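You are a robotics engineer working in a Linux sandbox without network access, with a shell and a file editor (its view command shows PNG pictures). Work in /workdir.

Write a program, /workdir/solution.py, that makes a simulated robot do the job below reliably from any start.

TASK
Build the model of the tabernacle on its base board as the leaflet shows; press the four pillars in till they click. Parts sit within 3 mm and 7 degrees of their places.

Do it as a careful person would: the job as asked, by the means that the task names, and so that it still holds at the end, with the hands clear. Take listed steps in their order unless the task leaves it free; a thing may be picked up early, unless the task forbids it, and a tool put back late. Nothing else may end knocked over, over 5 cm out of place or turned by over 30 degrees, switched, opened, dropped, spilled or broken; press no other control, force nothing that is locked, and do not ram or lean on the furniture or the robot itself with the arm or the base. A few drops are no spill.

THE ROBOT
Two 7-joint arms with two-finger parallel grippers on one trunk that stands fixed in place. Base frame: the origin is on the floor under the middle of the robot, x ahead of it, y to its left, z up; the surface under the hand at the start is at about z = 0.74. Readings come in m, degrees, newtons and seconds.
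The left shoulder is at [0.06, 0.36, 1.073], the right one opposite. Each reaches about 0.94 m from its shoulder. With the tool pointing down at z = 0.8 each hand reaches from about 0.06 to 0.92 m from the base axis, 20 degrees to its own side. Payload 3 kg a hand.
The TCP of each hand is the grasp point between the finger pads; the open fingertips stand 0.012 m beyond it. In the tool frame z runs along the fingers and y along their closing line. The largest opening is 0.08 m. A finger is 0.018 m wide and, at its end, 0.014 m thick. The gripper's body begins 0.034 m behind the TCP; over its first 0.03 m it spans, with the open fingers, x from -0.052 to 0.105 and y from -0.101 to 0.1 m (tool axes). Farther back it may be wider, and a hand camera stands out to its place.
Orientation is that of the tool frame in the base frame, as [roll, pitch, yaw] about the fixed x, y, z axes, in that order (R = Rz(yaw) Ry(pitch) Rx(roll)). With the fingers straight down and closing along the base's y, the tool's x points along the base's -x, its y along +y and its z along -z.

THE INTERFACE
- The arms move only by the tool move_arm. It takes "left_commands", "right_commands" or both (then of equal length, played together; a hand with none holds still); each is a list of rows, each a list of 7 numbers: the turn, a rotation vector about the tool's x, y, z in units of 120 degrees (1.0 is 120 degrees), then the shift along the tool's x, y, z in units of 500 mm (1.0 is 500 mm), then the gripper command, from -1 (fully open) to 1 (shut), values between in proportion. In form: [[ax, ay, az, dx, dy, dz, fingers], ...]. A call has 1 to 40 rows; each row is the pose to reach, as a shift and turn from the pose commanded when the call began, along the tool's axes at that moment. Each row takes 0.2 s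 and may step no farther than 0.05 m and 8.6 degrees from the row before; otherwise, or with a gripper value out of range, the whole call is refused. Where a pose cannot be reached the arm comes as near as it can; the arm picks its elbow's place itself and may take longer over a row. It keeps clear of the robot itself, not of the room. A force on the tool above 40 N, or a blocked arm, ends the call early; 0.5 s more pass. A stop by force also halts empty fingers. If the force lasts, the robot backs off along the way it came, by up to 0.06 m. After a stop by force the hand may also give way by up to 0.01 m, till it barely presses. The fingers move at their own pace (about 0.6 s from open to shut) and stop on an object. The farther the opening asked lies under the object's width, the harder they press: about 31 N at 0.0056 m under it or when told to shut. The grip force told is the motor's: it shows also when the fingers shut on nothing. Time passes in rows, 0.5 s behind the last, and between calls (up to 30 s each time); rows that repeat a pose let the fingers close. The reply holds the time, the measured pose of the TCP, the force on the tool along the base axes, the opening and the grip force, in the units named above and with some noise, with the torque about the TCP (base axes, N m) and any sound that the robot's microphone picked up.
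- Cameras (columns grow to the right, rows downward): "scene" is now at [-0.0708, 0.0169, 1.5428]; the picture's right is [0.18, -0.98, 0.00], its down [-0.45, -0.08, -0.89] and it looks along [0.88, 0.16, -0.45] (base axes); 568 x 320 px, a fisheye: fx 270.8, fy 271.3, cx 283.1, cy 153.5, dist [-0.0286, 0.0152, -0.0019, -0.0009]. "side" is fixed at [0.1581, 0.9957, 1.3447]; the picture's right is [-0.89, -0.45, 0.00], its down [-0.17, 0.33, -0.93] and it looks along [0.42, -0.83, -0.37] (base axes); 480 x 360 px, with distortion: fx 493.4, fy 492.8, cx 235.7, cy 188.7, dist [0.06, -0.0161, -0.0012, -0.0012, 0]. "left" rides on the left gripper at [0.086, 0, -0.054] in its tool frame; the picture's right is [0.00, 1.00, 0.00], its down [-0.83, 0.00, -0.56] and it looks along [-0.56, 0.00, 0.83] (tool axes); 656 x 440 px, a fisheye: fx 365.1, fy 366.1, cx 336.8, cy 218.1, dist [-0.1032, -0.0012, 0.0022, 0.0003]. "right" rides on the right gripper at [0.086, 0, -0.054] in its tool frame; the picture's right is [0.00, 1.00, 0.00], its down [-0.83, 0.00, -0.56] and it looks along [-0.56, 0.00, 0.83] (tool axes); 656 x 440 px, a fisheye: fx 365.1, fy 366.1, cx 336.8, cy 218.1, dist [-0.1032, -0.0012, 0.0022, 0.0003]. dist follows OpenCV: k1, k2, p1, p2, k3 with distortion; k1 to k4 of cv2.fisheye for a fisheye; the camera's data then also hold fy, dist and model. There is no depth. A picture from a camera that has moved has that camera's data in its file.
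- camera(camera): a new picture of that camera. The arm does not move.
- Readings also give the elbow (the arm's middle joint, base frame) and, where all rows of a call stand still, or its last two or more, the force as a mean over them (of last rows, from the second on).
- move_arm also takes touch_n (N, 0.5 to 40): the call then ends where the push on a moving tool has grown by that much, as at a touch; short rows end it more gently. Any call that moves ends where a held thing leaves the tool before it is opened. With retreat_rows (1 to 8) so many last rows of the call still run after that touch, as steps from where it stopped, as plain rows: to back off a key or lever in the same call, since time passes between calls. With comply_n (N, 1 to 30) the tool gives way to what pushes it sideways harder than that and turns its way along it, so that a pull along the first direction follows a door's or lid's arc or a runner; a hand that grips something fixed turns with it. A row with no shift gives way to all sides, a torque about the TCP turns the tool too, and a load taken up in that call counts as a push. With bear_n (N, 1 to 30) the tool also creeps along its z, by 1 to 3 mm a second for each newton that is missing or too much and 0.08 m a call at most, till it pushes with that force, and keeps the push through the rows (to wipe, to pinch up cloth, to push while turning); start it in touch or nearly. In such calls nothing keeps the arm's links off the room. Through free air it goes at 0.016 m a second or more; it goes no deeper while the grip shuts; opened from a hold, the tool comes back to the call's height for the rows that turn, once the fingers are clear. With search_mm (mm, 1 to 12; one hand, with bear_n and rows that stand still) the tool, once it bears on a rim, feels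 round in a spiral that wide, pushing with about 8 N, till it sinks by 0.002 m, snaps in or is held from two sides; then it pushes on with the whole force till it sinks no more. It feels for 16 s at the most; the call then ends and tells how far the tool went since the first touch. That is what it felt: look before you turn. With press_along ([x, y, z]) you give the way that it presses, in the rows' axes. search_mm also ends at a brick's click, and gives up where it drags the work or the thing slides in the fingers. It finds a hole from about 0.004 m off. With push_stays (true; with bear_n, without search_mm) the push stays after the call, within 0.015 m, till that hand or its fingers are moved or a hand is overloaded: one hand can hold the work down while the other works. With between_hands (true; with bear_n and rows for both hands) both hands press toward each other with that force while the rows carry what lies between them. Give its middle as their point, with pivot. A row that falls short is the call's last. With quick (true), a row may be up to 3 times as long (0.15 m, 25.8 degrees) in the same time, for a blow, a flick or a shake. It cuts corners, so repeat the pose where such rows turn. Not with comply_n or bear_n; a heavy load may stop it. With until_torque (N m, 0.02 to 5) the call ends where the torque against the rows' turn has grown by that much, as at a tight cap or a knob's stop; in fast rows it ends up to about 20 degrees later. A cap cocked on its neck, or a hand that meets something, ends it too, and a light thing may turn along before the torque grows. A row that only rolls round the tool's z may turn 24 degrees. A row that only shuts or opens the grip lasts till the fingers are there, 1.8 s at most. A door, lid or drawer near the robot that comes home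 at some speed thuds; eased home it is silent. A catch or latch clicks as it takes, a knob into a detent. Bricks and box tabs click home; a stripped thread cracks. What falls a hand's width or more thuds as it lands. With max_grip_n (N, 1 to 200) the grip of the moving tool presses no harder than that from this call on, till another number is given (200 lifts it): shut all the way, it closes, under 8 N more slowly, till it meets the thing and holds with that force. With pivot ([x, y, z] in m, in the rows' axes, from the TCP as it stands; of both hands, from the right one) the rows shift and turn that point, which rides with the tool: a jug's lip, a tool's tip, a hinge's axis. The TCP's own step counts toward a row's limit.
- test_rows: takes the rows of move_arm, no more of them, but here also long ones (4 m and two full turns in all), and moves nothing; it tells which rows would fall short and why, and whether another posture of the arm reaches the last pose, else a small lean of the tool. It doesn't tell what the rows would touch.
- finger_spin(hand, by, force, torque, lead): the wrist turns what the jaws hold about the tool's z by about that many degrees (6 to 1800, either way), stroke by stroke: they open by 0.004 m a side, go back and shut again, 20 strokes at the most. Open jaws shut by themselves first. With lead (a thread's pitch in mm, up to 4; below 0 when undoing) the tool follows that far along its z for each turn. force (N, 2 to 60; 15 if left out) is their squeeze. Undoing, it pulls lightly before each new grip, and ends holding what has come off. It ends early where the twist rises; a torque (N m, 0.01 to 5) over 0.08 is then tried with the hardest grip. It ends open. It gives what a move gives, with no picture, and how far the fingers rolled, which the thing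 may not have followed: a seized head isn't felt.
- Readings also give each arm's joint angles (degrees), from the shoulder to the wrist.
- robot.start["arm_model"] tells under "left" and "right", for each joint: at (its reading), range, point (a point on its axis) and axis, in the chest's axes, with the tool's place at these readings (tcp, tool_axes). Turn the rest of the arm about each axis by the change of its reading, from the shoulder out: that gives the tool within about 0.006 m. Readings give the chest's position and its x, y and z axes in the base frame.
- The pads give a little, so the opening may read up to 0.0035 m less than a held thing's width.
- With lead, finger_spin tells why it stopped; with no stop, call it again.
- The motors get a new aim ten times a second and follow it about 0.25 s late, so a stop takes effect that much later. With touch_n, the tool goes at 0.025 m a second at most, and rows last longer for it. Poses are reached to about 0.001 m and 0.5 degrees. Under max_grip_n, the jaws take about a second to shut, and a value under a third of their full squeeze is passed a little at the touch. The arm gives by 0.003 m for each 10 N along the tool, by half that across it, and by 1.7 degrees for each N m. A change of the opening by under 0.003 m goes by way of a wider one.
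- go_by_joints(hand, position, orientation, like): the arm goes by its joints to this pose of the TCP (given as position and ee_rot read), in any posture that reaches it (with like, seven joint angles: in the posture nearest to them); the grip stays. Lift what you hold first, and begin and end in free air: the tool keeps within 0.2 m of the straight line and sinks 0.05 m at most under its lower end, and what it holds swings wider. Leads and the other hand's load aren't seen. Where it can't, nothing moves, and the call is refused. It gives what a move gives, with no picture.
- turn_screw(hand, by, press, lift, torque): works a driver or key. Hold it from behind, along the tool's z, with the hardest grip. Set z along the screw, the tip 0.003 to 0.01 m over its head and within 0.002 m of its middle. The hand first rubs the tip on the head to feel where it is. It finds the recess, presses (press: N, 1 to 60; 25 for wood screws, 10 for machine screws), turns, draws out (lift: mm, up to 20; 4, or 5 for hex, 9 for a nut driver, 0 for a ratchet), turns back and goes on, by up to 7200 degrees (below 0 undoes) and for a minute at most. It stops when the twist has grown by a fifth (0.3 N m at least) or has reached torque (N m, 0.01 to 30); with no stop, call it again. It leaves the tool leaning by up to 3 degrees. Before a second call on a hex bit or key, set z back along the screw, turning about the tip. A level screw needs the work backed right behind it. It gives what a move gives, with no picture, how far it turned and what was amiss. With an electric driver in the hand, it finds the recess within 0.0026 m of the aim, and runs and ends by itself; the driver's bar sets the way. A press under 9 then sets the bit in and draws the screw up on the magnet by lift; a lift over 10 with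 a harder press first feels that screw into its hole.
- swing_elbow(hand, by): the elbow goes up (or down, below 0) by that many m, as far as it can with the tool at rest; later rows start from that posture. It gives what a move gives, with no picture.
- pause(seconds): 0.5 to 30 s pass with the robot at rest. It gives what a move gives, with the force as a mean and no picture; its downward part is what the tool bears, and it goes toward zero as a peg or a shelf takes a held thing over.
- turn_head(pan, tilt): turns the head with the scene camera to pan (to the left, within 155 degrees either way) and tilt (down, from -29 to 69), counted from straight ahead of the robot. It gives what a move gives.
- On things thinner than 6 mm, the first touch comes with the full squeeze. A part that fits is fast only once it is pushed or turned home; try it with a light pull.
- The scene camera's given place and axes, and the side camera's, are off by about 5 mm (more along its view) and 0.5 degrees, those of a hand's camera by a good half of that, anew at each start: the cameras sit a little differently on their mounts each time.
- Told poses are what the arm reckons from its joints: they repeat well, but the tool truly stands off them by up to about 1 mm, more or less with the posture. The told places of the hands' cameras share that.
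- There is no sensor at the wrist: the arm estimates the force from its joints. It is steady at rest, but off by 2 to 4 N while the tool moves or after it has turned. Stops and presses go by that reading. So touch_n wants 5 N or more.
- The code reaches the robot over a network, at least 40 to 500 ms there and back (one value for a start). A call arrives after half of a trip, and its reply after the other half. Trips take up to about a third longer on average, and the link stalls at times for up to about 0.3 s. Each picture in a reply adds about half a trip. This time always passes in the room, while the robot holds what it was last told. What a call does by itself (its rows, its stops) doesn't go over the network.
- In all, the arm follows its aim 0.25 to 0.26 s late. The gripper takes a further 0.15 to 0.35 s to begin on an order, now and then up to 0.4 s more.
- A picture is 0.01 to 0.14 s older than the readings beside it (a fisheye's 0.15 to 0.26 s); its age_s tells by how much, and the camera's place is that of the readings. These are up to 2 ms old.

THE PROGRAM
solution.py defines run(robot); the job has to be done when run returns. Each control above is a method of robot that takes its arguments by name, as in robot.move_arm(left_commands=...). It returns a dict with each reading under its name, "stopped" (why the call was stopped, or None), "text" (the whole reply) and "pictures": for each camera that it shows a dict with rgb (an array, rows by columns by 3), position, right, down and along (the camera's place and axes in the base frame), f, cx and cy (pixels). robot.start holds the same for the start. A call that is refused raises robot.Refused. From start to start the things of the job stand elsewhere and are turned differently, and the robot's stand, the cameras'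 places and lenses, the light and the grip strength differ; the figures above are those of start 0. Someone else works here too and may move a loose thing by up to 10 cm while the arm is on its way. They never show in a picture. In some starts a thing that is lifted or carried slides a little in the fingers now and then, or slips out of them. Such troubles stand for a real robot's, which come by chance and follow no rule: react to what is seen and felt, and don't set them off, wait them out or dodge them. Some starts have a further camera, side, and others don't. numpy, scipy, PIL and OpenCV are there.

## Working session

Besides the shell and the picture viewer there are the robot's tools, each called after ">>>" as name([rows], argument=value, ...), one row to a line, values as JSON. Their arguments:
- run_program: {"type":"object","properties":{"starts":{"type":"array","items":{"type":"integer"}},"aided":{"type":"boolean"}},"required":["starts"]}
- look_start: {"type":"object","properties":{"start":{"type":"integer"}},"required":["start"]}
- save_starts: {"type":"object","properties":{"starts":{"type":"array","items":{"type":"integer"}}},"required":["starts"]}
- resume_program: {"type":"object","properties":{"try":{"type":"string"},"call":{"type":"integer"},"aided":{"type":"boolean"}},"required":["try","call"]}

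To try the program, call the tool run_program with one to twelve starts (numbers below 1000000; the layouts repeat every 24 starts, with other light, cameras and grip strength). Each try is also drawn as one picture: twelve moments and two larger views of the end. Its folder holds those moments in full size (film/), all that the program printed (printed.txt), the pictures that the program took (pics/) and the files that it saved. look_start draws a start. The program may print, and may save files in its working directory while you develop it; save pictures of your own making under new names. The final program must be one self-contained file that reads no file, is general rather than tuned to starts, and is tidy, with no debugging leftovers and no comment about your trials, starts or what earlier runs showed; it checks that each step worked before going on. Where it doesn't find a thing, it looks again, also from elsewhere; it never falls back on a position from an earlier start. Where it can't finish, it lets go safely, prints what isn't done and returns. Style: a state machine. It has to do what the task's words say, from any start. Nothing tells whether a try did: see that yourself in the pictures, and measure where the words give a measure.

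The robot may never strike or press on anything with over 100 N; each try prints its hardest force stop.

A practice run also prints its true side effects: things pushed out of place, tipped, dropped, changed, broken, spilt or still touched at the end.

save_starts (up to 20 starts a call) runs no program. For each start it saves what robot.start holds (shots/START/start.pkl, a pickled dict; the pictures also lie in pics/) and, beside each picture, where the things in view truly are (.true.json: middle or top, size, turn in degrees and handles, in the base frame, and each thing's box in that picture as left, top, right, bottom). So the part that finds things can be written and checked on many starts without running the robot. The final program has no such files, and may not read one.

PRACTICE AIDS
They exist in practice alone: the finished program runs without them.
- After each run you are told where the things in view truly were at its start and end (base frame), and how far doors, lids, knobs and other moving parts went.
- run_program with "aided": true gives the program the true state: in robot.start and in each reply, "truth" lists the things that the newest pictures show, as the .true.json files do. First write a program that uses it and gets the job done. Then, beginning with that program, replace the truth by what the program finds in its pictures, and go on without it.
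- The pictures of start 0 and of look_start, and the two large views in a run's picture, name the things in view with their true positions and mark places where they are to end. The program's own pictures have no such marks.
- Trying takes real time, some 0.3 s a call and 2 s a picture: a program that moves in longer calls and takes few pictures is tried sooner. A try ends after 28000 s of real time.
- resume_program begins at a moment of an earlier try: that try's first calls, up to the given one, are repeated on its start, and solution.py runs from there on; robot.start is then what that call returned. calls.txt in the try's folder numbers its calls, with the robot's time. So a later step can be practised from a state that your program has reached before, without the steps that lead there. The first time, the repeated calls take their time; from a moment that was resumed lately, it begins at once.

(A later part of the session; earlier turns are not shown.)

```bash
cd /workdir && cat src/h_builder.py
```

```text
# ---------------------------------------------------------------- the state machine

FIRM = spread_of((0.8, 0.25, 0.5), (0.3, 0.7, 0.35))
SLIPPED = spread_of((3, 0.3, 3), (0.3, 6, 0.4))
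TWISTED = spread_of((0.5, 0.5, 0.4), (0.4, 0.4, 5))
FEELING_ROUND = [(0, 0)] + [(side * along, side * across) for along, across in ((1.2, 0), (0, 0.9), (2.2, 0), (1.4, 0.8), (1.4, -0.8))
                            for side in SIGNS]


def viewpoint(point, distance, elevation, yaw, roll=0):
    """The tool's pose at which its camera looks at the point from that far, that steeply and that way."""
    tool = turn('z', yaw) @ turn('y', elevation - 90 + CAMERA_SLANT) @ turn('x', roll) @ DOWN
    sight = apply(tool @ turn('y', -CAMERA_SLANT), UP)
    return shift(*point - distance * sight - apply(tool, CAMERA_AT)) @ tool


class State(enum.Enum):
    SURVEY = 'survey'
    CALIBRATE = 'calibrate'
    INVENTORY = 'inventory'
    CHOOSE = 'choose'
    SEARCH = 'search'
    APPROACH = 'approach'
    GRASP = 'grasp'
    SLIDE = 'slide'
    LIFT = 'lift'
    CARRY = 'carry'
    ALIGN = 'align'
    INSERT = 'insert'
    PRESS = 'press'
    RELEASE = 'release'
    CHECK = 'check'
    RECOVER = 'recover'
    SECURE = 'secure'
    INSPECT = 'inspect'
    FINISH = 'finish'


class Builder:
    """Each state is a method that does its step, checks it and returns the next state."""

    def __init__(self, robot):
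        self.sounds = []
        self.arms = self.right, self.left = Arm(robot, 'right', self.sounds), Arm(robot, 'left', self.sounds)
        self.scene, self.seats, self.views, self.touches = Scene(), leaflet_seats(), [], []
        self.planner = Planner(self.scene, self.arms)
        self.preparations = {4: BOARD, 5: RACK}
        self.move = self.held = self.taken = self.sought = self.worksite = None
        self.troubles = self.setbacks = self.heard = 0

    def run(self):
        state = State.SURVEY
        while state is not State.FINISH and self.setbacks < 25:
            try:
                state = getattr(self, state.value)()
            except Dropped:
                state = self.setback(f'the {self.move.thing.kind.name} left the hand', State.RECOVER)
            except Blocked as reason:
                state = self.setback(f'a move ended early: {reason}', State.RECOVER if self.move else state)
        self.finish()

    def setback(self, what, state):
        print(what)
        self.setbacks += 1
        return state

    # ---- getting about

    def travel(self, arm, target, load=None):
        """Takes an arm to a pose by a clear way, with the other arm at rest; says whether there is such a way."""
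        way = plan_way(arm, target, self.scene.obstacles(), load)
        if way is None:
            return False
        other = self.left if arm is self.right else self.right
        if target is not arm.rest and apart(other.pose, other.rest)[0] > 0.02 and not self.travel(other, other.rest):
            return False
        for pose, joints in way:
            if max(np.divide(apart(arm.pose, pose), (2 * MM, 1))) > 1:
                arm.swing(pose, joints)
        return True

    def look_from(self, arm, tools):
        """A view from the first of the poses that the arm can safely reach, as a list; empty if there is none."""
        hand, obstacles = HAND + finger_boxes(WIDEST), self.scene.obstacles()
        for tool in tools:
            if hand.clearance(tool, obstacles)[0] > 0.012 and self.travel(arm, tool):
                return [arm.look()]
        return []

    def look_down(self, arm, x, y):
        return self.look_from(arm, [viewpoint(np.array([x - back, y, TABLE_TOP]), 0.3, 90, 180) for back in (0, 0.03, 0.06, 0.1)])

    def look_ahead(self, arm, x, y):
        return self.look_from(arm, [viewpoint(np.array([x, y, TABLE_TOP]), 0.33, 65, 0)])

    def look_round(self, point):
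        """Close views of a point from up to three sides."""
        views = []
        for side in (0, 90, -90, 180):
            if len(views) < 3:
                views += self.look_from(self.left if point[1] > 0 else self.right, [
                    viewpoint(point, distance, elevation, side + more)
                    for distance in (0.15, 0.19, 0.24) for elevation in (55, 75) for more in (0, -30, 30)])
        return views

    def hover(self, tool, load=None):
        """The pose over this one from which the hand and its load can leave or arrive sideways."""
        boxes = finger_boxes(self.move.opening) + load if load else Boxes.of([(0, 0, 18, self.move.opening / MM, 0, 12)])
        tools = np.array([shift(z=rise) @ tool for rise in np.arange(0.015, 0.2, 0.005)])
        return tools[np.argmax(boxes.clearance(tools, self.scene.obstacles()) > 0.012)]

    # ---- getting to know the scene

    def survey(self):
        """Looks over the table, each time from a little elsewhere, and finds it, the board and the leaflet."""
        self.scene = self.planner.scene = scene = Scene()
        self.views = []
        more = 0.025 * (0, 1, -1)[self.setbacks % 3]
        for arm, y in ((self.left, 0.08), (self.right, -0.15), (self.right, -0.36)):
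            self.views += self.look_ahead(arm, 0.64 + more, y + more)
        if not scene.find_table(self.views):
            return self.setback('the table is not found', State.SURVEY)
        (front, right), left = scene.low, scene.high[1]
        for arm, x, y in ((self.right, 0.27, right + 0.19), (self.right, 0.15, right + 0.43), (self.left, 0.29, left - 0.06),
                          (self.left, 0.13, left - 0.08)):
            self.views += self.look_down(arm, front + x + more, y + more)
        if not (scene.find_table(self.views) and scene.find_stand(self.views, BOARD) and scene.find_leaflet(self.views)):
            return self.setback('the board or the leaflet is not found', State.SURVEY)
        return State.CALIBRATE

    def calibrate(self):
        """Finds how each camera sits on its hand, from views of the board from many sides."""
        board = self.scene.one(BOARD)
        for arm, aside, doubt, angles in (
                (self.right, -0.02, spread_of((8, 8, 2), (0.1, 0.1, 2)),
                 ((85, 150, 0), (56, 80, 0), (35, 0, 0), (56, 0, 25), (56, 0, -25), (75, 0, 0), (56, -80, 0))),
                (self.left, 0.1, spread_of((2, 2, 1), (0.1, 0.1, 0.2)),
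                 ((85, 150, 0), (50, 60, 0), (35, 0, 0), (56, 0, -25), (75, 0, 0), (56, -80, 0)))):
            point = board.pose[:3, 3] + (-0.015, aside, BOARD_TOP * MM)
            views = [view for view in self.views if view.side == arm.side and np.linalg.norm(view.eye - point) < 0.4]
            for angle in angles:
                views += self.look_from(arm, [viewpoint(point + (-back, 0, 0), distance, *angle)
                                              for back in (0, 0.04, 0.08) for distance in (0.18, 0.2, 0.22, 0.25)])
            mount, pose, quality = calibrate(views, board.body, doubt, [self.scene.table])
            if quality < 0.65:
                return self.setback(f'the {arm.side} camera does not see the board as expected', State.SURVEY)
            arm.mount, board.pose = mount, pose
            for view in self.views:
                view.pose = view.told @ mount if view.side == arm.side else view.pose
        return State.INVENTORY

    def inventory(self):
        """Finds the rack, the holder and the small parts."""
        scene = self.scene
        scene.find_table(self.views)
        scene.find_leaflet(self.views)
        if not all(scene.find_stand(self.views, kind) for kind in (RACK, HOLDER)):
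            return self.setback('the rack or the holder is not found', State.SURVEY)
        scene.things += [Thing(kind, None) for kind in FURNITURE if not scene.all(kind)]
        scene.find_furniture(self.views)
        scene.unknown = Boxes.of([])
        for thing in scene.present():
            thing.home = thing.pose
        return State.CHOOSE

    def search(self):
        """Looks for a thing that is not where it was thought to be: round that place, and then all over the table."""
        scene, (thing, near) = self.scene, self.sought
        if thing.kind not in LOADS:
            thing.pose = thing.host = thing.place = None
        scene.unknown = Boxes.of([(*near[:2] / MM, 260, 260, 0, (scene.top + thing.kind.height) / MM + BOARD_TOP)])
        (front, right), left, views, tried = scene.low, scene.high[1], [], []
        for x, y in (near[:2], (front + 0.1, right + 0.2), (front + 0.1, left - 0.4), (front + 0.1, left - 0.15),
                     (front + 0.3, right + 0.14), (front + 0.25, left - 0.4), (front + 0.3, left - 0.1)):
            arm, y = self.left if y > 0 else self.right, np.clip(y, right + 0.14, left)
            views += self.look_down(arm, x, y) + self.look_ahead(arm, x, y)
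            if views and (self.find_stand(thing, views) if thing.kind in LOADS else self.find_part(thing, views, near, tried)):
                scene.unknown = Boxes.of([])
                return State.CHOOSE
        return self.setback(f'the {thing.kind.name} is not found', State.FINISH)

    def find_stand(self, stand, views):
        """Finds a stand anew. Where someone else has put it is its home from then on."""
        before = stand.pose
        found = self.scene.find_leaflet(views) if stand.kind is LEAFLET else self.scene.find_stand(views, stand.kind)
        stand.home = stand.pose @ inverse(before) @ stand.home
        return found

    def find_part(self, thing, views, near, tried):
        """Looks closely at the places not yet tried where the views show its colours, and where it was last."""
        scene = self.scene
        goals = [goals[0] for goals in self.planner.stand_places(thing)]
        goals += [Goal(seat.spot, scene.one(seat.host), seat.depth) for seat in self.open_seats() if seat.kind is thing.kind
                  and (seat.host is BOARD or scene.one(seat.host).seat)]
        for place in scene.strays(scene.evidence(views), thing.kind) + [near]:
            if thing.pose is None and all(np.linalg.norm((place - other)[:2]) > 0.04 for other in tried):
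                tried.append(place)
                scene.recognise(self.look_round(np.r_[place[:2], scene.top + 0.02]) or views, thing, place, goals)
        return thing.pose is not None

    def seek(self, thing, near):
        self.move, self.sought = None, (thing, near)
        return State.SEARCH

    # ---- one move of one thing

    def open_seats(self):
        return [seat for seat in self.seats if all(thing.seat is not seat for thing in self.scene.things)]

    def loose_pillars(self):
        """How many of the pillars in the board have been heard to spring out again."""
        seated = sum(pillar.seat is not None for pillar in self.scene.all(PILLAR))
        return seated - self.sounds.count('snap') + self.sounds.count('pop')

    def choose(self):
        """Picks the next move."""
        scene, seats = self.scene, self.open_seats()
        self.move, self.troubles = None, 0
        for thing in scene.things:
            if thing.pose is None:
                return self.seek(thing, scene.one(BOARD).pose[:3, 3])
        if self.loose_pillars() > 0:
            return State.SECURE
        self.move = self.planner.pick_up() or self.planner.push_home()
        if self.move or not seats:
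            return State.APPROACH if self.move else State.INSPECT
        if seats[0].step in self.preparations:
            self.move = self.planner.draw_near(self.preparations[seats[0].step])
        if not self.move:
            self.preparations.pop(seats[0].step, None)
            moves = (self.planner.next_move(seat) for seat in seats if seat.step == seats[0].step)
            self.move = next(filter(None, moves), None)
        return State.APPROACH if self.move else self.setback(f'no way is found to fit the {seats[0].kind.name}', State.FINISH)

    def approach(self):
        """Goes over the thing and sees that it is still there."""
        scene, move, arm, thing = self.scene, self.move, self.move.arm, self.move.thing
        arm.open(min(arm.opening, move.opening))
        if not self.travel(arm, self.hover(thing.pose @ move.grip)):
            raise Blocked('no clear way to the thing')
        arm.open(move.opening)
        before, views = thing.pose, [arm.look()]
        if not scene.confirm(views, thing):
            lost = thing if thing.host and scene.refine(views, thing.root) else thing.root
            return self.setback(f'the {lost.kind.name} is not where it was', self.seek(lost, before[:3, 3]))
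        for other in scene.riders(scene.one(RACK)):
            if other.host and other is not thing and np.linalg.norm((other.pose - thing.pose)[:2, 3]) < 0.045:
                scene.refine(views, other)
        (cost,), (opening,) = entry_cost((thing.pose @ move.grip)[None], np.array([move.width]), scene.obstacles([thing]))
        distance, angle = apart(before, thing.pose)
        if distance > 5 * MM or angle > 10 or np.isinf(cost):
            return self.setback(f'the {thing.kind.name} does not stand as it was seen', State.CHOOSE)
        move.opening = opening
        arm.open(opening)
        return State.GRASP

    def grasp(self):
        """Lowers the open fingers round the thing, centres them by a close view and shuts them."""
        move, arm, thing = self.move, self.move.arm, self.move.thing
        tool = thing.pose @ move.grip
        rise = UP if thing.kind in FURNITURE else unit(UP - tool[2, 1] * tool[:3, 1])
        arm.move(shift(*(arm.pose - tool)[2, 3] * rise) @ tool, 0.05, None if move.opening > move.width + 6 * MM else np.zeros(3))
        if arm.feel(tool, speed=0.025) > 2.5 * MM:
            raise Blocked(f'the fingers do not get round the {thing.kind.name}')
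        if not self.scene.confirm([arm.look()], thing, 2.5):
            arm.move(self.hover(tool))
            return self.setback(f'the {thing.kind.name} is not between the fingers', self.seek(thing.root, tool[:3, 3]))
        arm.move(thing.pose @ move.grip, 0.02, np.zeros(3))
        if thing.kind not in PUSHED and not arm.shut(move.width if move.goal.host else 0, move.width):
            raise Blocked(f'the grip on the {thing.kind.name} is not as it should be')
        return State.SLIDE if move.slides else State.LIFT

    def slide(self):
        """Slides a stand over the table, lets go of it and sees where it has come to."""
        move, arm, stand = self.move, self.move.arm, self.move.thing.root
        start = arm.pose
        try:
            arm.move(shift(*move.way) @ start, 0.012)
        finally:
            self.scene.move(stand, shift(*(arm.pose - start)[:2, 3]) @ stand.pose)
        if move.thing.kind in PUSHED:
            arm.move(shift(*-0.005 * unit(move.way)) @ arm.pose)
        arm.open(move.width + RELEASE)
        arm.move(self.hover(arm.pose))
        if not self.scene.confirm([arm.look()], stand, 7):
            return self.seek(stand, stand.pose[:3, 3])
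        self.preparations = {step: kind for step, kind in self.preparations.items()
                             if kind is not stand.kind or step > min([seat.step for seat in self.open_seats()], default=9)}
        return State.CHOOSE

    def load(self):
        return self.move.thing.kind.boxes.at(self.held)

    def aim(self, above=0.0, aside=(0, 0)):
        """The tool's pose that has the held thing so high over its goal and so many mm along and across it."""
        return shift(z=above) @ self.move.goal.pose @ spot_on(*aside, 0) @ inverse(self.held)

    def height(self):
        return (self.move.arm.pose @ self.held - self.move.goal.pose)[2, 3]

    def lead_point(self):
        """The point of the held thing that meets its seat first, in the tool's frame."""
        kind, goal = self.move.thing.kind, self.move.goal
        heights = apply(goal.pose, kind.shape.corners)[:, 2]
        foot = kind.shape.corners[heights < heights.min() + 2 * MM].mean(0)
        return apply(self.held, BAR * MM * UP if goal.seat and kind in CURTAINS else foot)

    def sight(self):
        """Looks where the goal's host is and how the thing lies in the hand."""
        view, host = self.move.arm.look(), self.move.goal.host
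        if host and not self.scene.confirm([view], host, 2.5, [Body(self.move.thing.kind.shape, view.tool @ self.held)]):
            raise Blocked(f'the {host.kind.name} is not where it was')
        self.sight_load(view)

    def sight_load(self, view):
        """Finds how the thing lies in the hand; it may have slid down in the fingers or turned between them."""
        kind, others, pose = self.move.thing.kind, self.scene.bodies(), view.tool @ self.taken
        if kind in WALLS and abs(self.held[1, 1]) > 0.9:
            inertia = 0 if self.held is self.taken else 3
            self.held = inverse(view.tool) @ by_planks(view, Body(kind.shape, view.tool @ self.held), others, inertia)
            return
        fit = Fit([view], Body(kind.shape, pose), others, FIRM, 1.8, view.tool)
        if fit.quality < 0.7:
            fits = [Fit([view], Body(kind.shape, shift(z=-drop * MM) @ pose), others, SLIPPED, 3.5, view.tool) for drop in (0, 4, 8, 12)]
            moved = max(fits + [Fit([view], Body(kind.shape, pose), others, TWISTED, 1.8)], key=lambda other: other.quality)
            if moved.quality > fit.quality + 0.12:
                fit, self.taken = moved, inverse(view.tool) @ moved.pose
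        self.held = inverse(view.tool) @ fit.pose

    def unwedge(self, rack):
        """Sets the held panel upright if it leans away from the rack's middle; like that it would jam in its groove."""
        arm = self.move.arm
        groove, lean = groove_of(rack, arm.pose @ self.held)
        foot, outward = groove @ shift(z=4 * MM), np.copysign(1, (inverse(rack.pose) @ groove)[0, 3] + lean * MM)
        if lean * outward > 1:
            arm.move(about(foot, 'x', -lean - outward) @ arm.pose, 0.01, apply(inverse(arm.pose), foot[:3, 3]))

    def lift(self):
        """Draws the thing out of its host, and puts it back if the host comes along."""
        move, arm, thing, scene = self.move, self.move.arm, self.move.thing, self.scene
        self.held = self.taken = inverse(move.grip)
        host, pose, thing.pose, thing.host, thing.place = thing.host, thing.pose, None, None, None
        if not host:
            return State.CARRY
        if host.kind is RACK:
            self.unwedge(host)
        start = arm.pose
        arm.move(shift(z=0.025) @ start, 0.03)
        views, load = [arm.look()], [Body(thing.kind.shape, arm.pose @ self.held)]
        stayed, raised = (scene.likeness(views, host, shift(z=rise) @ host.pose, arm.pose @ self.held, load) for rise in (0, 0.022))
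        if raised < stayed + 0.05:
            if thing.kind in WALLS and lean_of(pose) < 20:
                self.sight_load(views[0])
            return State.CARRY
        arm.feel(start)
        thing.failed_grips.append(move.grip)
        move.goal = Goal(inverse(host.pose) @ pose, host)
        return self.setback(f'the {host.kind.name} comes along with the {thing.kind.name}', State.RELEASE)

    def carry(self):
        """Raises the thing and brings it over its goal."""
        arm, self.touches = self.move.arm, []
        arm.move(self.hover(arm.pose, self.load()), 0.06)
        if not self.travel(arm, self.hover(self.aim(), self.load()), self.load()):
            raise Blocked('no clear way to the goal')
        self.sight()
        return State.ALIGN if self.move.goal.host else State.INSERT

    def align(self):
        """Lowers the thing to just over its goal and sets it true there by sight."""
        arm, above = self.move.arm, 3 * MM + self.move.goal.depth
        for _ in range(3):
            arm.move(self.aim(max(above, self.height())), 0.05)
            if self.height() > above + 2 * MM and arm.feel(self.aim(above), speed=0.025) > 0.02:
                break
            self.sight()
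            distance, angle = apart(arm.pose @ self.held, shift(z=above) @ self.move.goal.pose)
            if distance < 2.2 * MM and angle < 2:
                break
        if self.height() > above + 6 * MM:
            raise Blocked(f'something is in the way of the {self.move.thing.kind.name}')
        return State.INSERT

    def insert(self):
        """Feels the thing down. It has gone in if it is seen to be deep enough, or comes much deeper than at an earlier touch."""
        move, arm, kind = self.move, self.move.arm, self.move.thing.kind
        depth, aside = move.goal.depth, FEELING_ROUND[len(self.touches) % len(FEELING_ROUND)]
        if move.goal.host:
            arm.move(self.aim(depth + 2.5 * MM, aside), 0.03, self.lead_point())
        else:
            arm.move(self.aim(self.height()), 0.05)
        self.heard, self.worksite = len(self.sounds), move.goal.pose
        hung = move.goal.seat and kind in CURTAINS
        arm.feel(shift(z=(depth - 2 * MM if hung else -4 * MM) - self.height()) @ arm.pose)
        if kind in WALLS:
            self.sight()
        sunk = depth - apply(arm.pose @ self.held - move.goal.pose, kind.shape.corners)[:, 2].max()
        self.touches.append(arm.pose[2, 3])
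        deeper = max(self.touches) - self.touches[-1]
        if move.goal.seat and kind is PILLAR and (sunk > 2.2 * MM or deeper > 3 * MM):
            return State.PRESS
        if not move.goal.host or (sunk > 0.8 * MM if hung else sunk > 0.55 * depth or deeper > 0.7 * depth):
            return State.RELEASE
        if len(self.touches) % len(FEELING_ROUND) == 0:
            raise Blocked(f'the {kind.name} does not go in')
        arm.move(shift(z=max(3 * MM, depth + 3 * MM - self.height())) @ arm.pose, 0.02)
        return State.ALIGN

    def press(self):
        """Presses a pillar home till it clicks."""
        arm = self.move.arm
        home = shift(z=-10 * MM) @ arm.pose
        for force in (12, 18, 26):
            if self.sounds[self.heard:][-1:] == ['snap']:
                break
            arm.feel(home, force)
        if self.sounds[self.heard:][-1:] == ['snap']:
            return State.RELEASE
        arm.move(self.aim(self.move.goal.depth + 3 * MM), 0.02)
        return self.setback('the pillar has not clicked', State.ALIGN if len(self.touches) < 3 else State.RECOVER)

    def release(self):
        move, arm, thing = self.move, self.move.arm, self.move.thing
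        arm.open(move.width + RELEASE)
        thing.pose, thing.host, self.held = move.goal.pose, move.goal.host, None
        arm.move(self.hover(arm.pose), 0.05)
        return State.CHECK

    def check(self):
        """Sees that the thing has stayed where it was put."""
        goal, thing, views = self.move.goal, self.move.thing, [self.move.arm.look()]
        if goal.seat and self.scene.confirm(views, goal.host, 2.5) and self.scene.sits(views, thing, goal.pose):
            thing.pose, thing.place = goal.pose, goal
            return State.CHOOSE
        if not self.scene.confirm(views, thing):
            return self.setback(f'the {thing.kind.name} is not where it was put', self.seek(thing, thing.pose[:3, 3]))
        thing.detours += not goal.seat
        return self.setback(f'the {thing.kind.name} does not sit right', State.CHOOSE) if goal.seat else State.CHOOSE

    def recover(self):
        """After a move that went wrong: tries it again, puts away what is held, or rises and looks for the thing."""
        move, arm, thing = self.move, self.move.arm, self.move.thing
        thing.failed_grips.append(move.grip)
        self.troubles += 1
        if self.held is not None and arm.width:
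            if self.troubles > 1:
                move.goal = self.planner.refuge(move)
            return State.CARRY if move.goal and self.troubles < 5 else State.FINISH
        near, self.held = arm.pose[:3, 3], None
        arm.open(max(arm.opening, move.opening))
        arm.step(shift(z=0.06) @ arm.pose)
        return self.seek(thing if thing.pose is None else thing.root, near)

    def poke(self, point, force):
        """Presses straight down on a point with one shut fingertip."""
        arm, tool = self.planner.fingertip_over(point + 4 * MM * UP)
        if not arm or not self.travel(arm, shift(z=0.02) @ tool):
            raise Blocked('no clear way to press')
        arm.open(0.0)
        arm.move(tool, 0.05, np.zeros(3))
        start = arm.pose
        arm.step(shift(z=-10 * MM) @ start, 0.008, touch_n=force)
        arm.move(shift(z=0.02) @ start, 0.03)

    def secure(self):
        """Presses the pillars by their pins, from the last place of work on, till those that sprang out have clicked again."""
        pillars = sorted((pillar for pillar in self.scene.all(PILLAR) if pillar.seat),
                         key=lambda pillar: apart(pillar.pose, self.worksite)[0])
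        for force, pillar in itertools.product((6, 9, 13), pillars):
            if self.loose_pillars() > 0:
                self.poke(apply(pillar.pose, (0, 0, PIN_TIP * MM)), force)
        if self.loose_pillars() > 0:
            self.sounds += ['snap'] * self.loose_pillars()
            return self.setback('a pillar has not clicked again', State.CHOOSE)
        return State.CHOOSE

    def inspect(self):
        """Looks the finished model over from above."""
        scene, board, views = self.scene, self.scene.one(BOARD), []
        for u in (-0.11, 0.0, 0.11):
            x, y, _ = apply(board.pose, (u, 0, 0))
            views += self.look_from(self.right, [viewpoint(np.array([x, y, scene.top]), 0.26, elevation, 0) for elevation in (85, 75, 65)])
        scene.confirm(views, board)
        for thing in scene.things:
            if thing.place and not scene.sits(views, thing, thing.place.pose):
                return self.setback(f'the {thing.kind.name} is not seen in its seat', self.seek(thing, thing.pose[:3, 3]))
        return State.FINISH

    def finish(self):
        """Sets down what is still held, takes the hands away and tells what is not done."""
        for arm in self.arms:
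            with contextlib.suppress(Blocked, Dropped):
                if arm.width:
                    arm.feel(shift(z=self.scene.top - arm.pose[2, 3]) @ arm.pose, speed=0.025)
                    arm.open(arm.width + RELEASE)
                    arm.move(shift(z=0.08) @ arm.pose)
                self.travel(arm, arm.rest)
        if self.open_seats():
            print('not done:', ', '.join(seat.kind.name for seat in self.open_seats()))


def run(robot):
    Builder(robot).run()
```

```bash
cd /workdir && cat src/g_planner.py
```

```text
# ---------------------------------------------------------------- choosing grips and ways

RELEASE = 8 * MM


@functools.lru_cache(maxsize=None)
def grips_of(kind, rough):
    """The tool's poses in a kind's frame whose pads hold it and that otherwise keep off it, with their widths and their costs.

    Rough grips do for fetching it out of a corner or setting it upright, not for fitting it in.
    """
    grips = [(spot_on(*point, direction - 90), width * MM, 0.0) for point, direction, width in kind.grips]
    for point, direction, slope in kind.rough if rough else ():
        centre = spot_on(*point, direction - 90) @ turn('x', slope)
        near = [solid.corners for solid in kind.shape.solids
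                if slope == 90 or solid.corners[:, 2].min() - 20 * MM < centre[2, 3] < solid.corners[:, 2].max() + 6 * MM]
        width = np.ptp(apply(inverse(centre), np.concatenate(near))[:, 1])
        grips.append((centre, np.ceil(width / (2 * MM) - 0.01) * 2 * MM, 4.0 + abs(slope) % 90 / 6))
    rows = []
    for centre, width, cost in grips:
        orbit = np.array([centre @ turn('y', tilt) @ DOWN @ turn('z', flip) @ shift(z=-PAD_POINT)
                          for tilt in np.arange(0, 360, 5) for flip in (0, 180)])
        free = HAND.clearance(orbit, kind.boxes) > 3 * MM
        free &= finger_boxes(width + RELEASE).clearance(orbit, kind.boxes) > 0.3 * MM
        for pose in orbit[free]:
            x, y, z = apply(inverse(pose), kind.shape.points).T
            proud = np.abs(y[(np.abs(x) < 10 * MM) & (z > -8 * MM) & (z < FINGERTIP + 1.2 * MM)]) - width / 2
            if not np.any((proud > 0.8 * MM) & (proud < RELEASE)):
                rows.append((pose, width, cost))
    return tuple(np.array(column) for column in zip(*rows))


def crowding(clearance, least, ample):
    """A cost that grows as a clearance (in m) falls from ample to least (in mm), and is endless below that."""
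    return np.where(clearance < least * MM, np.inf, ((ample - clearance / MM) / (ample - least)).clip(0) ** 2)


def hand_cost(tools, gaps, obstacles):
    """How cramped the hand is at each pose, with the fingers at each gap."""
    rows = np.c_[tools.reshape(-1, 16), gaps].round(5)
    _, first, back = np.unique(rows, axis=0, return_index=True, return_inverse=True)
    tools, gaps = tools[first], gaps[first]
    cost = 3 * crowding(HAND.clearance(tools, obstacles), 3, 16)
    for gap in np.unique(gaps[np.isfinite(cost)]):
        some = np.isfinite(cost) & (gaps == gap)
        cost[some] += 1.5 * crowding(finger_boxes(gap).clearance(tools[some], obstacles), 0.4, 6)
    return cost[back.ravel()]


def entry_cost(tools, widths, obstacles):
    """How cramped the hand is round a thing at each pose with the best opening of the fingers, and that opening."""
    costs, best = np.full(len(tools), np.inf), np.zeros(len(tools))
    for spare, extra in ((22, 0), (14, 0.3), (8, 1), (5, 1.6), (2.6, 2.4)):
        some, openings = np.flatnonzero(costs > extra), np.minimum(widths + spare * MM, WIDEST)
        cost = hand_cost(tools[some], openings[some], obstacles) + extra if len(some) else costs[some]
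        better = cost < costs[some]
        costs[some[better]], best[some[better]] = cost[better], openings[some[better]]
    return costs, best


def reach_cost(arm, tools):
    """How awkward each pose is for the arm."""
    slant = np.degrees(np.arccos(np.clip(-tools[..., 2, 2], -1, 1)))
    wound = (np.abs(arm.kinematics.roll(tools)) - 135).clip(0)
    return (2 * crowding(0.719 - arm.kinematics.stretch(tools), 9, 50) + np.where(slant > 80, np.inf, (slant / 30) ** 2)
            + (wound / 25) ** 2)


class Goal:
    """Where a thing is to go: a spot so deep in a host or else on the table, and the seat that it fills there, if any."""

    def __init__(self, spot, host=None, depth=0.0, seat=None):
        self.spot, self.host, self.depth, self.seat = spot, host, depth, seat

    @property
    def pose(self):
        return self.host.pose @ self.spot if self.host else self.spot

    def holds(self, pose):
        """Whether a thing at this pose stands in the host at this goal; in the rack, anywhere along the groove."""
        along, across, up = np.abs(apply(inverse(self.pose), pose[:3, 3]))
        return lean_of(pose) < 12 and up < 0.6 * self.depth and max(across, along * (0.1 if self.host.kind is RACK else 1)) < 4 * MM


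class Move:
    """How an arm brings a thing to a goal: the tool's pose in the thing's frame, the width there and the opening before.

    If the move slides, the thing stays in its stand and serves as a handle to slide that stand over the table.
    """

    def __init__(self, arm, thing, goal, grip, width, opening, cost):
        self.arm, self.thing, self.goal, self.grip, self.width, self.opening = arm, thing, goal, grip, width, opening
        self.cost, self.slides, self.way = cost, False, (goal.pose - thing.pose)[:3, 3]


def cheapest(moves):
    return min(filter(None, moves), key=lambda move: move.cost, default=None)


def plan_move(arms, thing, goals, obstacles, later_obstacles=None, rough=False):
    """The best way for one of the arms to bring the thing from where it is to one of the goals, or None."""
    later_obstacles = later_obstacles or obstacles
    grips, widths, extras = grips_of(thing.kind, rough)
    extras = extras + sum(3.0 * (np.abs(grips - grip).max((1, 2)) < 0.2) for grip in thing.failed_grips)
    if thing.fallen:
        picks = thing.pose @ grips
        lowest = picks[:, 2] @ (0, 0, FINGERTIP, 1) - 9 * MM * np.abs(picks[:, 2, 0]) - (widths / 2 + 0.018) * np.abs(picks[:, 2, 1])
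        floor = apply(thing.pose, thing.kind.shape.corners)[:, 2].min()
        picks[:, 2, 3] += (floor + 1.2 * MM - lowest).clip(0, 5.5 * MM + 9 * MM * np.abs(picks[:, 2, 0]))
        grips = inverse(thing.pose) @ picks
    picks, places = thing.pose @ grips, np.array([goal.pose for goal in goals])[:, None] @ grips
    if thing.kind in PUSHED:
        extras = np.where((picks - thing.pose)[:, :3, 3] @ (goals[0].pose - thing.pose)[:3, 3] > 0, np.inf, extras)
    costs = np.array([reach_cost(arm, picks) + reach_cost(arm, places) for arm in arms]) + extras
    some = np.isfinite(costs).any((0, 1))
    if not some.any():
        return None
    entries, openings = np.full((2, len(grips)), np.inf)
    entries[some], openings[some] = entry_cost(picks[some], widths[some], obstacles)
    costs += entries
    some = np.isfinite(costs).any(0)
    if not some.any():
        return None
    costs[:, some] += hand_cost(places[some], np.broadcast_to(widths + RELEASE, some.shape)[some], later_obstacles)
    costs += [0.3 * ((arm.kinematics.roll(picks) - arm.kinematics.roll(places)) / 180) ** 2 for arm in arms]
    known = {}

    def reachable(arm, tool, boxes):
        key = (arm, tool.round(4).tobytes())
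        if key not in known:
            known[key] = arm.kinematics.posture(tool, boxes) is not None
        return known[key]

    for index in np.argsort(costs, axis=None):
        side, goal, grip = np.unravel_index(index, costs.shape)
        if np.isinf(costs.flat[index]) or len(known) > 60:
            return None
        if reachable(arms[side], places[goal, grip], later_obstacles) and reachable(arms[side], picks[grip], obstacles):
            return Move(arms[side], thing, goals[goal], grips[grip], widths[grip], openings[grip], costs.flat[index])
    return None


class Planner:
    """Chooses the next move toward filling a seat: the part's own, or one that first brings it near or makes room."""

    EASY, EXTRA, HOPELESS = 4.5, 2.5, 40.0

    def __init__(self, scene, arms):
        self.scene, self.arms = scene, arms

    def plan(self, thing, goals, rough=False):
        return plan_move(self.arms, thing, goals, self.scene.obstacles(self.scene.riders(thing)), rough=rough)

    def fingertip_over(self, point):
        """The arm and the tool's pose that best have the end of one shut finger at the point."""
        tools = np.array([upright(*point, yaw) @ turn('y', tilt) @ DOWN @ shift(0, 7 * MM, -FINGERTIP)
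                          for yaw in range(0, 360, 15) for tilt in (0, -7, 7, -14, 14)])
        obstacles = self.scene.obstacles()
        costs = [reach_cost(arm, tools) + 3 * crowding(HAND.clearance(tools, obstacles), 3, 16) for arm in self.arms]
        for index in np.argsort(costs, axis=None)[:min(30, np.isfinite(costs).sum())]:
            arm, tool = self.arms[index // len(tools)], tools[index % len(tools)]
            if arm.kinematics.posture(tool, obstacles) is not None:
                return arm, tool
        return None, None

    def draw_near(self, kind):
        """The first move for sliding the board or the rack toward the robot, if that gains much."""
        stand = self.scene.one(kind)
        poses = [pose for pose in self.berths(stand, 0.05) if stand.pose[0, 3] - pose[0, 3] > 0.015]
        return next(filter(None, (self.slide(stand, pose) for pose in poses)), None)

    def push_home(self):
        """The first move for pushing back the leaflet, once no part waits beside it, or the rack, once the model is built."""
        scene = self.scene
        waiting = [thing.pose[:2, 3] for thing in scene.present() if thing.kind not in LOADS and not thing.seat]
        for kind, along in ((LEAFLET, (0, 1, 0)), (RACK, (1, 0, 0))):
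            stand = scene.one(kind)
            way = apply(inverse(stand.pose), stand.home[:3, 3]) * along
            if np.linalg.norm(way) > 0.02 and not (self.beside_leaflet(waiting, way[1]) if kind is LEAFLET else waiting):
                move = self.slide(stand, stand.pose @ shift(*way))
                if move:
                    return move
        return None

    def pick_up(self):
        """The first move of the shortest way to set a fallen part upright again."""
        fallen = [thing for thing in self.scene.present() if thing.kind not in LOADS and thing.fallen]
        return next(filter(None, (self.set_upright(thing, stops) for stops in range(3) for thing in fallen)), None)

    def set_upright(self, thing, stops):
        """The first move for setting a part upright, if it is laid down so many times on the way to be gripped anew."""
        if not stops:
            return self.clear_away(thing)
        firsts = filter(None, (self.plan(thing, goals, True) for goals in self.lying_places(thing)))
        for first in sorted(firsts, key=lambda move: move.cost)[:8 // stops]:
            with self.scene.supposing(thing, first.goal.pose):
                if self.set_upright(thing, stops - 1):
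                    return first
        return None

    def lying_places(self, thing):
        """For each way in which the thing can lie on the table or stand on end in the rack, the goals that turn it there."""
        kind = thing.kind
        rests = [shift(*-apply(rest, kind.shape.centre)[:2]) @ rest for rest in rests_of(kind) if 45 < lean_of(rest) < 135]
        places = [[Goal(upright(*spot, self.scene.top, yaw) @ same) for yaw in range(0, 360, 45) for same in kind.alike(rest)]
                  for spot in self.free_spots(thing)[:2] for rest in rests]
        return places + [[Goal(goal.spot @ end, goal.host, goal.depth) for goal in goals for end in ON_END]
                         for goals in self.stand_places(thing) if kind is LONG_WALL]

    def beside_leaflet(self, places, side):
        """Whether one of the places is beside the leaflet, to its left or, with a side below zero, to its right."""
        foot = self.scene.one(LEAFLET).pose[:2, 3]
        return any(x > foot[0] - 0.06 and (y - foot[1]) * side > 0 for x, y in places)

    def next_move(self, seat):
        cost, move = self.difficulty(seat)
        if cost > self.EASY + self.EXTRA:
            for thing, pose, first in self.rearrangements(seat):
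                if first.cost < cost:
                    with self.scene.supposing(thing, pose):
                        after = self.difficulty(seat)[0] + first.cost
                    cost, move = (after, first) if after < cost else (cost, move)
        return move

    def difficulty(self, seat):
        """What it costs to fill the seat as things stand, and the first move for it; without one, how far from possible it is."""
        host = self.scene.one(seat.host)
        goals = [Goal(spot, host, seat.depth, seat) for spot in seat.kind.alike(seat.spot)]
        parts = [thing for thing in self.scene.present() if thing.kind is seat.kind and not thing.seat]
        move = cheapest(self.plan(thing, goals) for thing in parts)
        if not move or move.cost > self.EASY:
            move = cheapest([move] + [self.detour(thing, goals) for thing in parts if thing.kind in FURNITURE or thing.fallen])
        if move:
            return move.cost, move
        taken = cheapest(self.plan(thing, [Goal(thing.pose)], True) for thing in parts)
        with self.scene.supposing(parts[0], goals[0].pose):
            put = self.plan(parts[0], goals[:1])
        return self.HOPELESS + sum(end.cost if end else self.HOPELESS for end in (taken, put)), None

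    def free_spots(self, thing, lane=None):
        """A few roomy places on the table's front where the thing can stand for a while."""
        scene = self.scene
        others = sum((other.boxes for other in scene.present([thing])), lane or Boxes.of([]))
        grid = np.mgrid[scene.low[0] + 0.04:scene.low[0] + 0.3:0.015, scene.low[1] + 0.12:scene.high[1] - 0.04:0.015].reshape(2, -1).T
        low, high = (others.distance(np.c_[grid, np.full(len(grid), scene.top + z)]) for z in (0.008, 0.08))
        score = 3 * low.clip(0, 0.06) + high.clip(0, 0.12) - 0.25 * np.linalg.norm(grid - (scene.low[0] + 0.06, 0), axis=1)
        score[low < thing.kind.shape.radius + 0.008] = -np.inf
        spots = []
        while len(spots) < 3 and np.isfinite(score.max()):
            spots.append(grid[score.argmax()])
            score[np.linalg.norm(grid - spots[-1], axis=1) < 0.07] = -np.inf
        return spots

    def resting_places(self, thing, lane=None):
        """For each place where the thing can stand for a while, in its stand if it has one, the goals that turn it there."""
        if thing.kind not in FURNITURE:
            return self.stand_places(thing)
        yaws = yaw_of(self.scene.one(BOARD).pose) + np.arange(0, 360, max(45, 180 / thing.kind.turns))
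        return [[Goal(upright(*spot, self.scene.top, yaw)) for yaw in yaws] for spot in self.free_spots(thing, lane)]

    def stand_places(self, thing):
        scene, kind = self.scene, thing.kind
        if kind in FURNITURE:
            return []
        stand, depth = (scene.one(HOLDER), 17.5 * MM) if kind is PILLAR else (scene.one(RACK), 8 * MM)
        taken = [other.pose for other in scene.riders(stand) if other is not thing and other is not stand]
        return [[Goal(turned, stand, depth) for turned in kind.alike(spot)] for load, spot in LOADS[stand.kind]
                if (load in WALLS) == (kind in WALLS) and all(apart(stand.pose @ spot, pose)[0] > 0.015 for pose in taken)]

    def refuge(self, move):
        """The goal where the thing in the hand is best put away as it is held, or None."""
        goals, obstacles = sum(self.resting_places(move.thing), []), self.scene.obstacles()
        if not goals:
            return None
        tools = np.array([goal.pose @ move.grip for goal in goals])
        costs = reach_cost(move.arm, tools) + hand_cost(tools, np.full(len(tools), move.width + RELEASE), obstacles)
        return next((goals[index] for index in np.argsort(costs)[:np.isfinite(costs).sum()]
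                     if move.arm.kinematics.posture(tools[index], obstacles) is not None), None)

    def detour(self, thing, goals):
        """A move that sets the thing down where it can be gripped anew, at the cost of both moves."""
        moves = []
        for place in self.resting_places(thing):
            first = self.plan(thing, place, True)
            if first:
                with self.scene.supposing(thing, first.goal.pose):
                    second = self.plan(thing, goals)
                if second:
                    first.cost += second.cost + self.EXTRA * (1 + thing.detours)
                    moves.append(first)
        return cheapest(moves)

    def rearrangements(self, seat):
        """Changes that may make room, each as a thing, its new pose and the first move toward that."""
        scene = self.scene
        parts = [thing.pose[:2, 3] for thing in scene.present() if thing.kind is seat.kind and not thing.seat]
        for thing in scene.present():
            if thing.kind in FURNITURE and not thing.host and 0 < min(np.linalg.norm(thing.pose[:2, 3] - parts, axis=1)) < 0.13:
                move = self.clear_away(thing)
                if move:
                    yield thing, move.goal.pose, move
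        for stand in map(scene.one, LOADS):
            for pose in self.berths(stand, 0.01):
                if stand.kind is not LEAFLET or self.beside_leaflet(parts, (stand.pose - pose)[1, 3]):
                    move = self.slide(stand, pose)
                    if move:
                        yield stand, pose, move

    def clear_away(self, thing, lane=None):
        move = cheapest(self.plan(thing, place, True) for place in self.resting_places(thing, lane))
        if move:
            move.cost = 0.3 * move.cost + self.EXTRA * (1 + thing.detours)
        return move

    def berths(self, stand, rim):
        """Poses to which a stand may slide; the panels stay as far as the rim from the table's front.

        The board and the holder stay near their homes. The rack and the leaflet are pushed back later.
        """
        place = stand.pose[:3, 3]
        if stand.kind is RACK:
            foremost = min([thing.pose[0, 3] for thing in self.scene.riders(stand)[1:]] + [place[0] + 0.01])
            most = (foremost - self.scene.low[0] - rim) / stand.pose[0, 0]
            ways = np.r_[np.arange(-most, -0.015, 0.04), np.arange(0.06, self.scene.low[0] + 0.37 - place[0], 0.06)]
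            aims = [stand.pose @ shift(way) for way in ways]
        elif stand.kind is LEAFLET:
            aims = [stand.pose @ shift(y=side * way) for side in SIGNS for way in (0.045, 0.08, 0.12)]
        elif stand.kind is BOARD:
            aims = [shift(*stand.home[:2, 3] + (-0.042, 0) - place[:2]) @ stand.pose]
        else:
            ways = [apply(turn('z', yaw), unit((thing.pose[:3, 3] - place) * (1, 1, 0)))
                    for thing in self.scene.riders(stand) if thing is not stand for yaw in (-15, 15)]
            aims = [shift(*0.042 * way) @ stand.pose for way in ways]
            aims = [aim for aim in aims if apart(aim, stand.home)[0] < 0.044]
        fixed = [thing for thing in self.scene.present(self.scene.riders(stand)) if thing.host or thing.kind not in FURNITURE]
        poses = []
        for aim in aims:
            lane = self.lane(stand, aim)
            room = [boxes.clearance(np.eye(4), sum((thing.boxes for thing in fixed), Boxes.of([])))[0] for boxes in lane]
            clear = np.cumprod((np.array(room) > min(0.004, room[0] - 0.5 * MM))).sum() - 1
            pose = shift(*(aim[:3, 3] - place) * clear / (len(lane) - 1)) @ stand.pose
            if self.scene.inside(pose[:3, 3], 0.035) and all(apart(pose, other)[0] > 0.012 for other in poses + [stand.pose]):
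                poses.append(pose)
        return poses

    def lane(self, stand, pose):
        """The boxes of a stand and its load at each step of a straight slide to the pose."""
        boxes, way = sum((thing.boxes for thing in self.scene.riders(stand)), Boxes.of([])), pose[:3, 3] - stand.pose[:3, 3]
        return [boxes.at(shift(*part * way)) for part in np.linspace(0, 1, 15)]

    def slide(self, stand, pose):
        """The first move for sliding a stand to the pose: the slide itself, or taking a small part out of its lane."""
        scene, way = self.scene, pose[:3, 3] - stand.pose[:3, 3]
        lane = sum(self.lane(stand, pose)[1:], Boxes.of([]))
        loose = [thing for thing in scene.present() if thing.kind in FURNITURE and not thing.host]
        clearing = [self.clear_away(thing, lane) for thing in loose if thing.boxes.clearance(np.eye(4), lane)[0] < 0.004]
        if not all(clearing):
            return None
        gone, moves = [move.thing for move in clearing], []
        for handle in self.handles(stand, way):
            with scene.supposing(stand, pose):
                goal, later = Goal(handle.pose), scene.obstacles([handle] + gone)
            move = plan_move(self.arms, handle, [goal], scene.obstacles([handle] + gone), later)
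            if move:
                tools = [shift(*part * way) @ handle.pose @ move.grip for part in np.linspace(0, 1, 12)]
                hand = HAND + finger_boxes(move.opening)
                if hand.clearance(tools, scene.obstacles(scene.riders(stand) + gone)).min() > 2 * MM:
                    move.slides, move.cost = True, 0.3 * move.cost + self.EXTRA + 3 * np.linalg.norm(way)
                    moves.append(move)
        if not moves:
            return None
        first = clearing[0] if clearing else cheapest(moves)
        first.cost = cheapest(moves).cost + sum(move.cost for move in clearing)
        return first

    def handles(self, stand, way):
        """By what a stand can be slid this way without turning much."""
        loads = [thing for thing in self.scene.riders(stand) if thing is not stand]
        if stand.kind is HOLDER:
            return [thing for thing in loads if unit((thing.pose - stand.pose)[:2, 3]) @ unit(way[:2]) > 0.9]
        if stand.kind is RACK and loads:
            return sorted(loads, key=lambda thing: thing.pose[0, 3])[:2]
        return [stand]


def plan_way(arm, target, obstacles, load=None):
    """The lowest clear way to the target, as the poses and postures between which the joints turn evenly, or None.

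    The load is the boxes of what the hand holds, in the tool's frame. Near its ends the way may be as narrow as they are.
    """
    kinematics, hand = arm.kinematics, HAND + finger_boxes(max(arm.gap, arm.opening))
    hand = hand + load if load else hand
    end = kinematics.posture(target, obstacles, arm.joints)
    if end is None:
        return None
    ends = np.array([arm.pose, target])
    room = hand.clearance(ends, obstacles) - 1.5 * MM

    def stop_near(pose, joints):
        found = kinematics.solve(pose, joints[None], any_roll=True)
        return (kinematics.forward(found)[0][0], found[0]) if len(found) else None

    def connect(a, b, splits=2):
        """The stops after a that lead to b; a stretch that strays from the straight line is split."""
        joints = a[1] + np.linspace(0, 1, 7 + 2 * int(np.abs(b[1] - a[1]).max() / 0.08))[:, None] * (b[1] - a[1])
        tools = kinematics.forward(joints)[0]
        strays = tools[:, :3, 3] - np.linspace(tools[0, :3, 3], tools[-1, :3, 3], len(tools))
        if np.linalg.norm(strays, axis=1).max() > 0.05 or np.abs(strays[:, 2]).max() > 0.02:
            half = len(tools) // 2
            middle = splits and stop_near(shift(*-strays[half]) @ tools[half], joints[half])
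            first = middle and connect(a, middle, splits - 1)
            second = first and connect(middle, b, splits - 1)
            return first + second if second else None
        needed = (room + 0.08 * np.linalg.norm(tools[:, None, :2, 3] - ends[:, :2, 3], axis=2)).min(1).clip(None, 0.012)
        clear = np.all(hand.clearance(tools, obstacles) > needed) and kinematics.clearance(joints, obstacles).min() > 0.008
        return [b] if clear else None

    for rise, inset in sorted(itertools.product((0, 0.025, 0.05, 0.08, 0.12, 0.17, 0.23), (0, 0.06, 0.14)), key=sum):
        height, branches = ends[:, 2, 3].min() + rise, [[(arm.pose, arm.joints)], [(target, end)]]
        for branch in branches:
            pose = branch[0][0]
            raised = shift(z=max(0, height - pose[2, 3])) @ pose
            for via in (raised, shift(*inset * unit(np.array([0.5, -0.15, pose[2, 3]]) - pose[:3, 3])) @ raised):
                if branch[-1] and apart(via, branch[-1][0])[0] > 5 * MM:
                    branch.append(stop_near(via, branch[-1][1]))
        stops, way = branches[0] + branches[1][::-1], []
        for a, b in zip(stops, stops[1:]):
            stretch = a and b and connect(a, b)
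            if not stretch:
                break
            way += stretch
        else:
            return way
    return None
```

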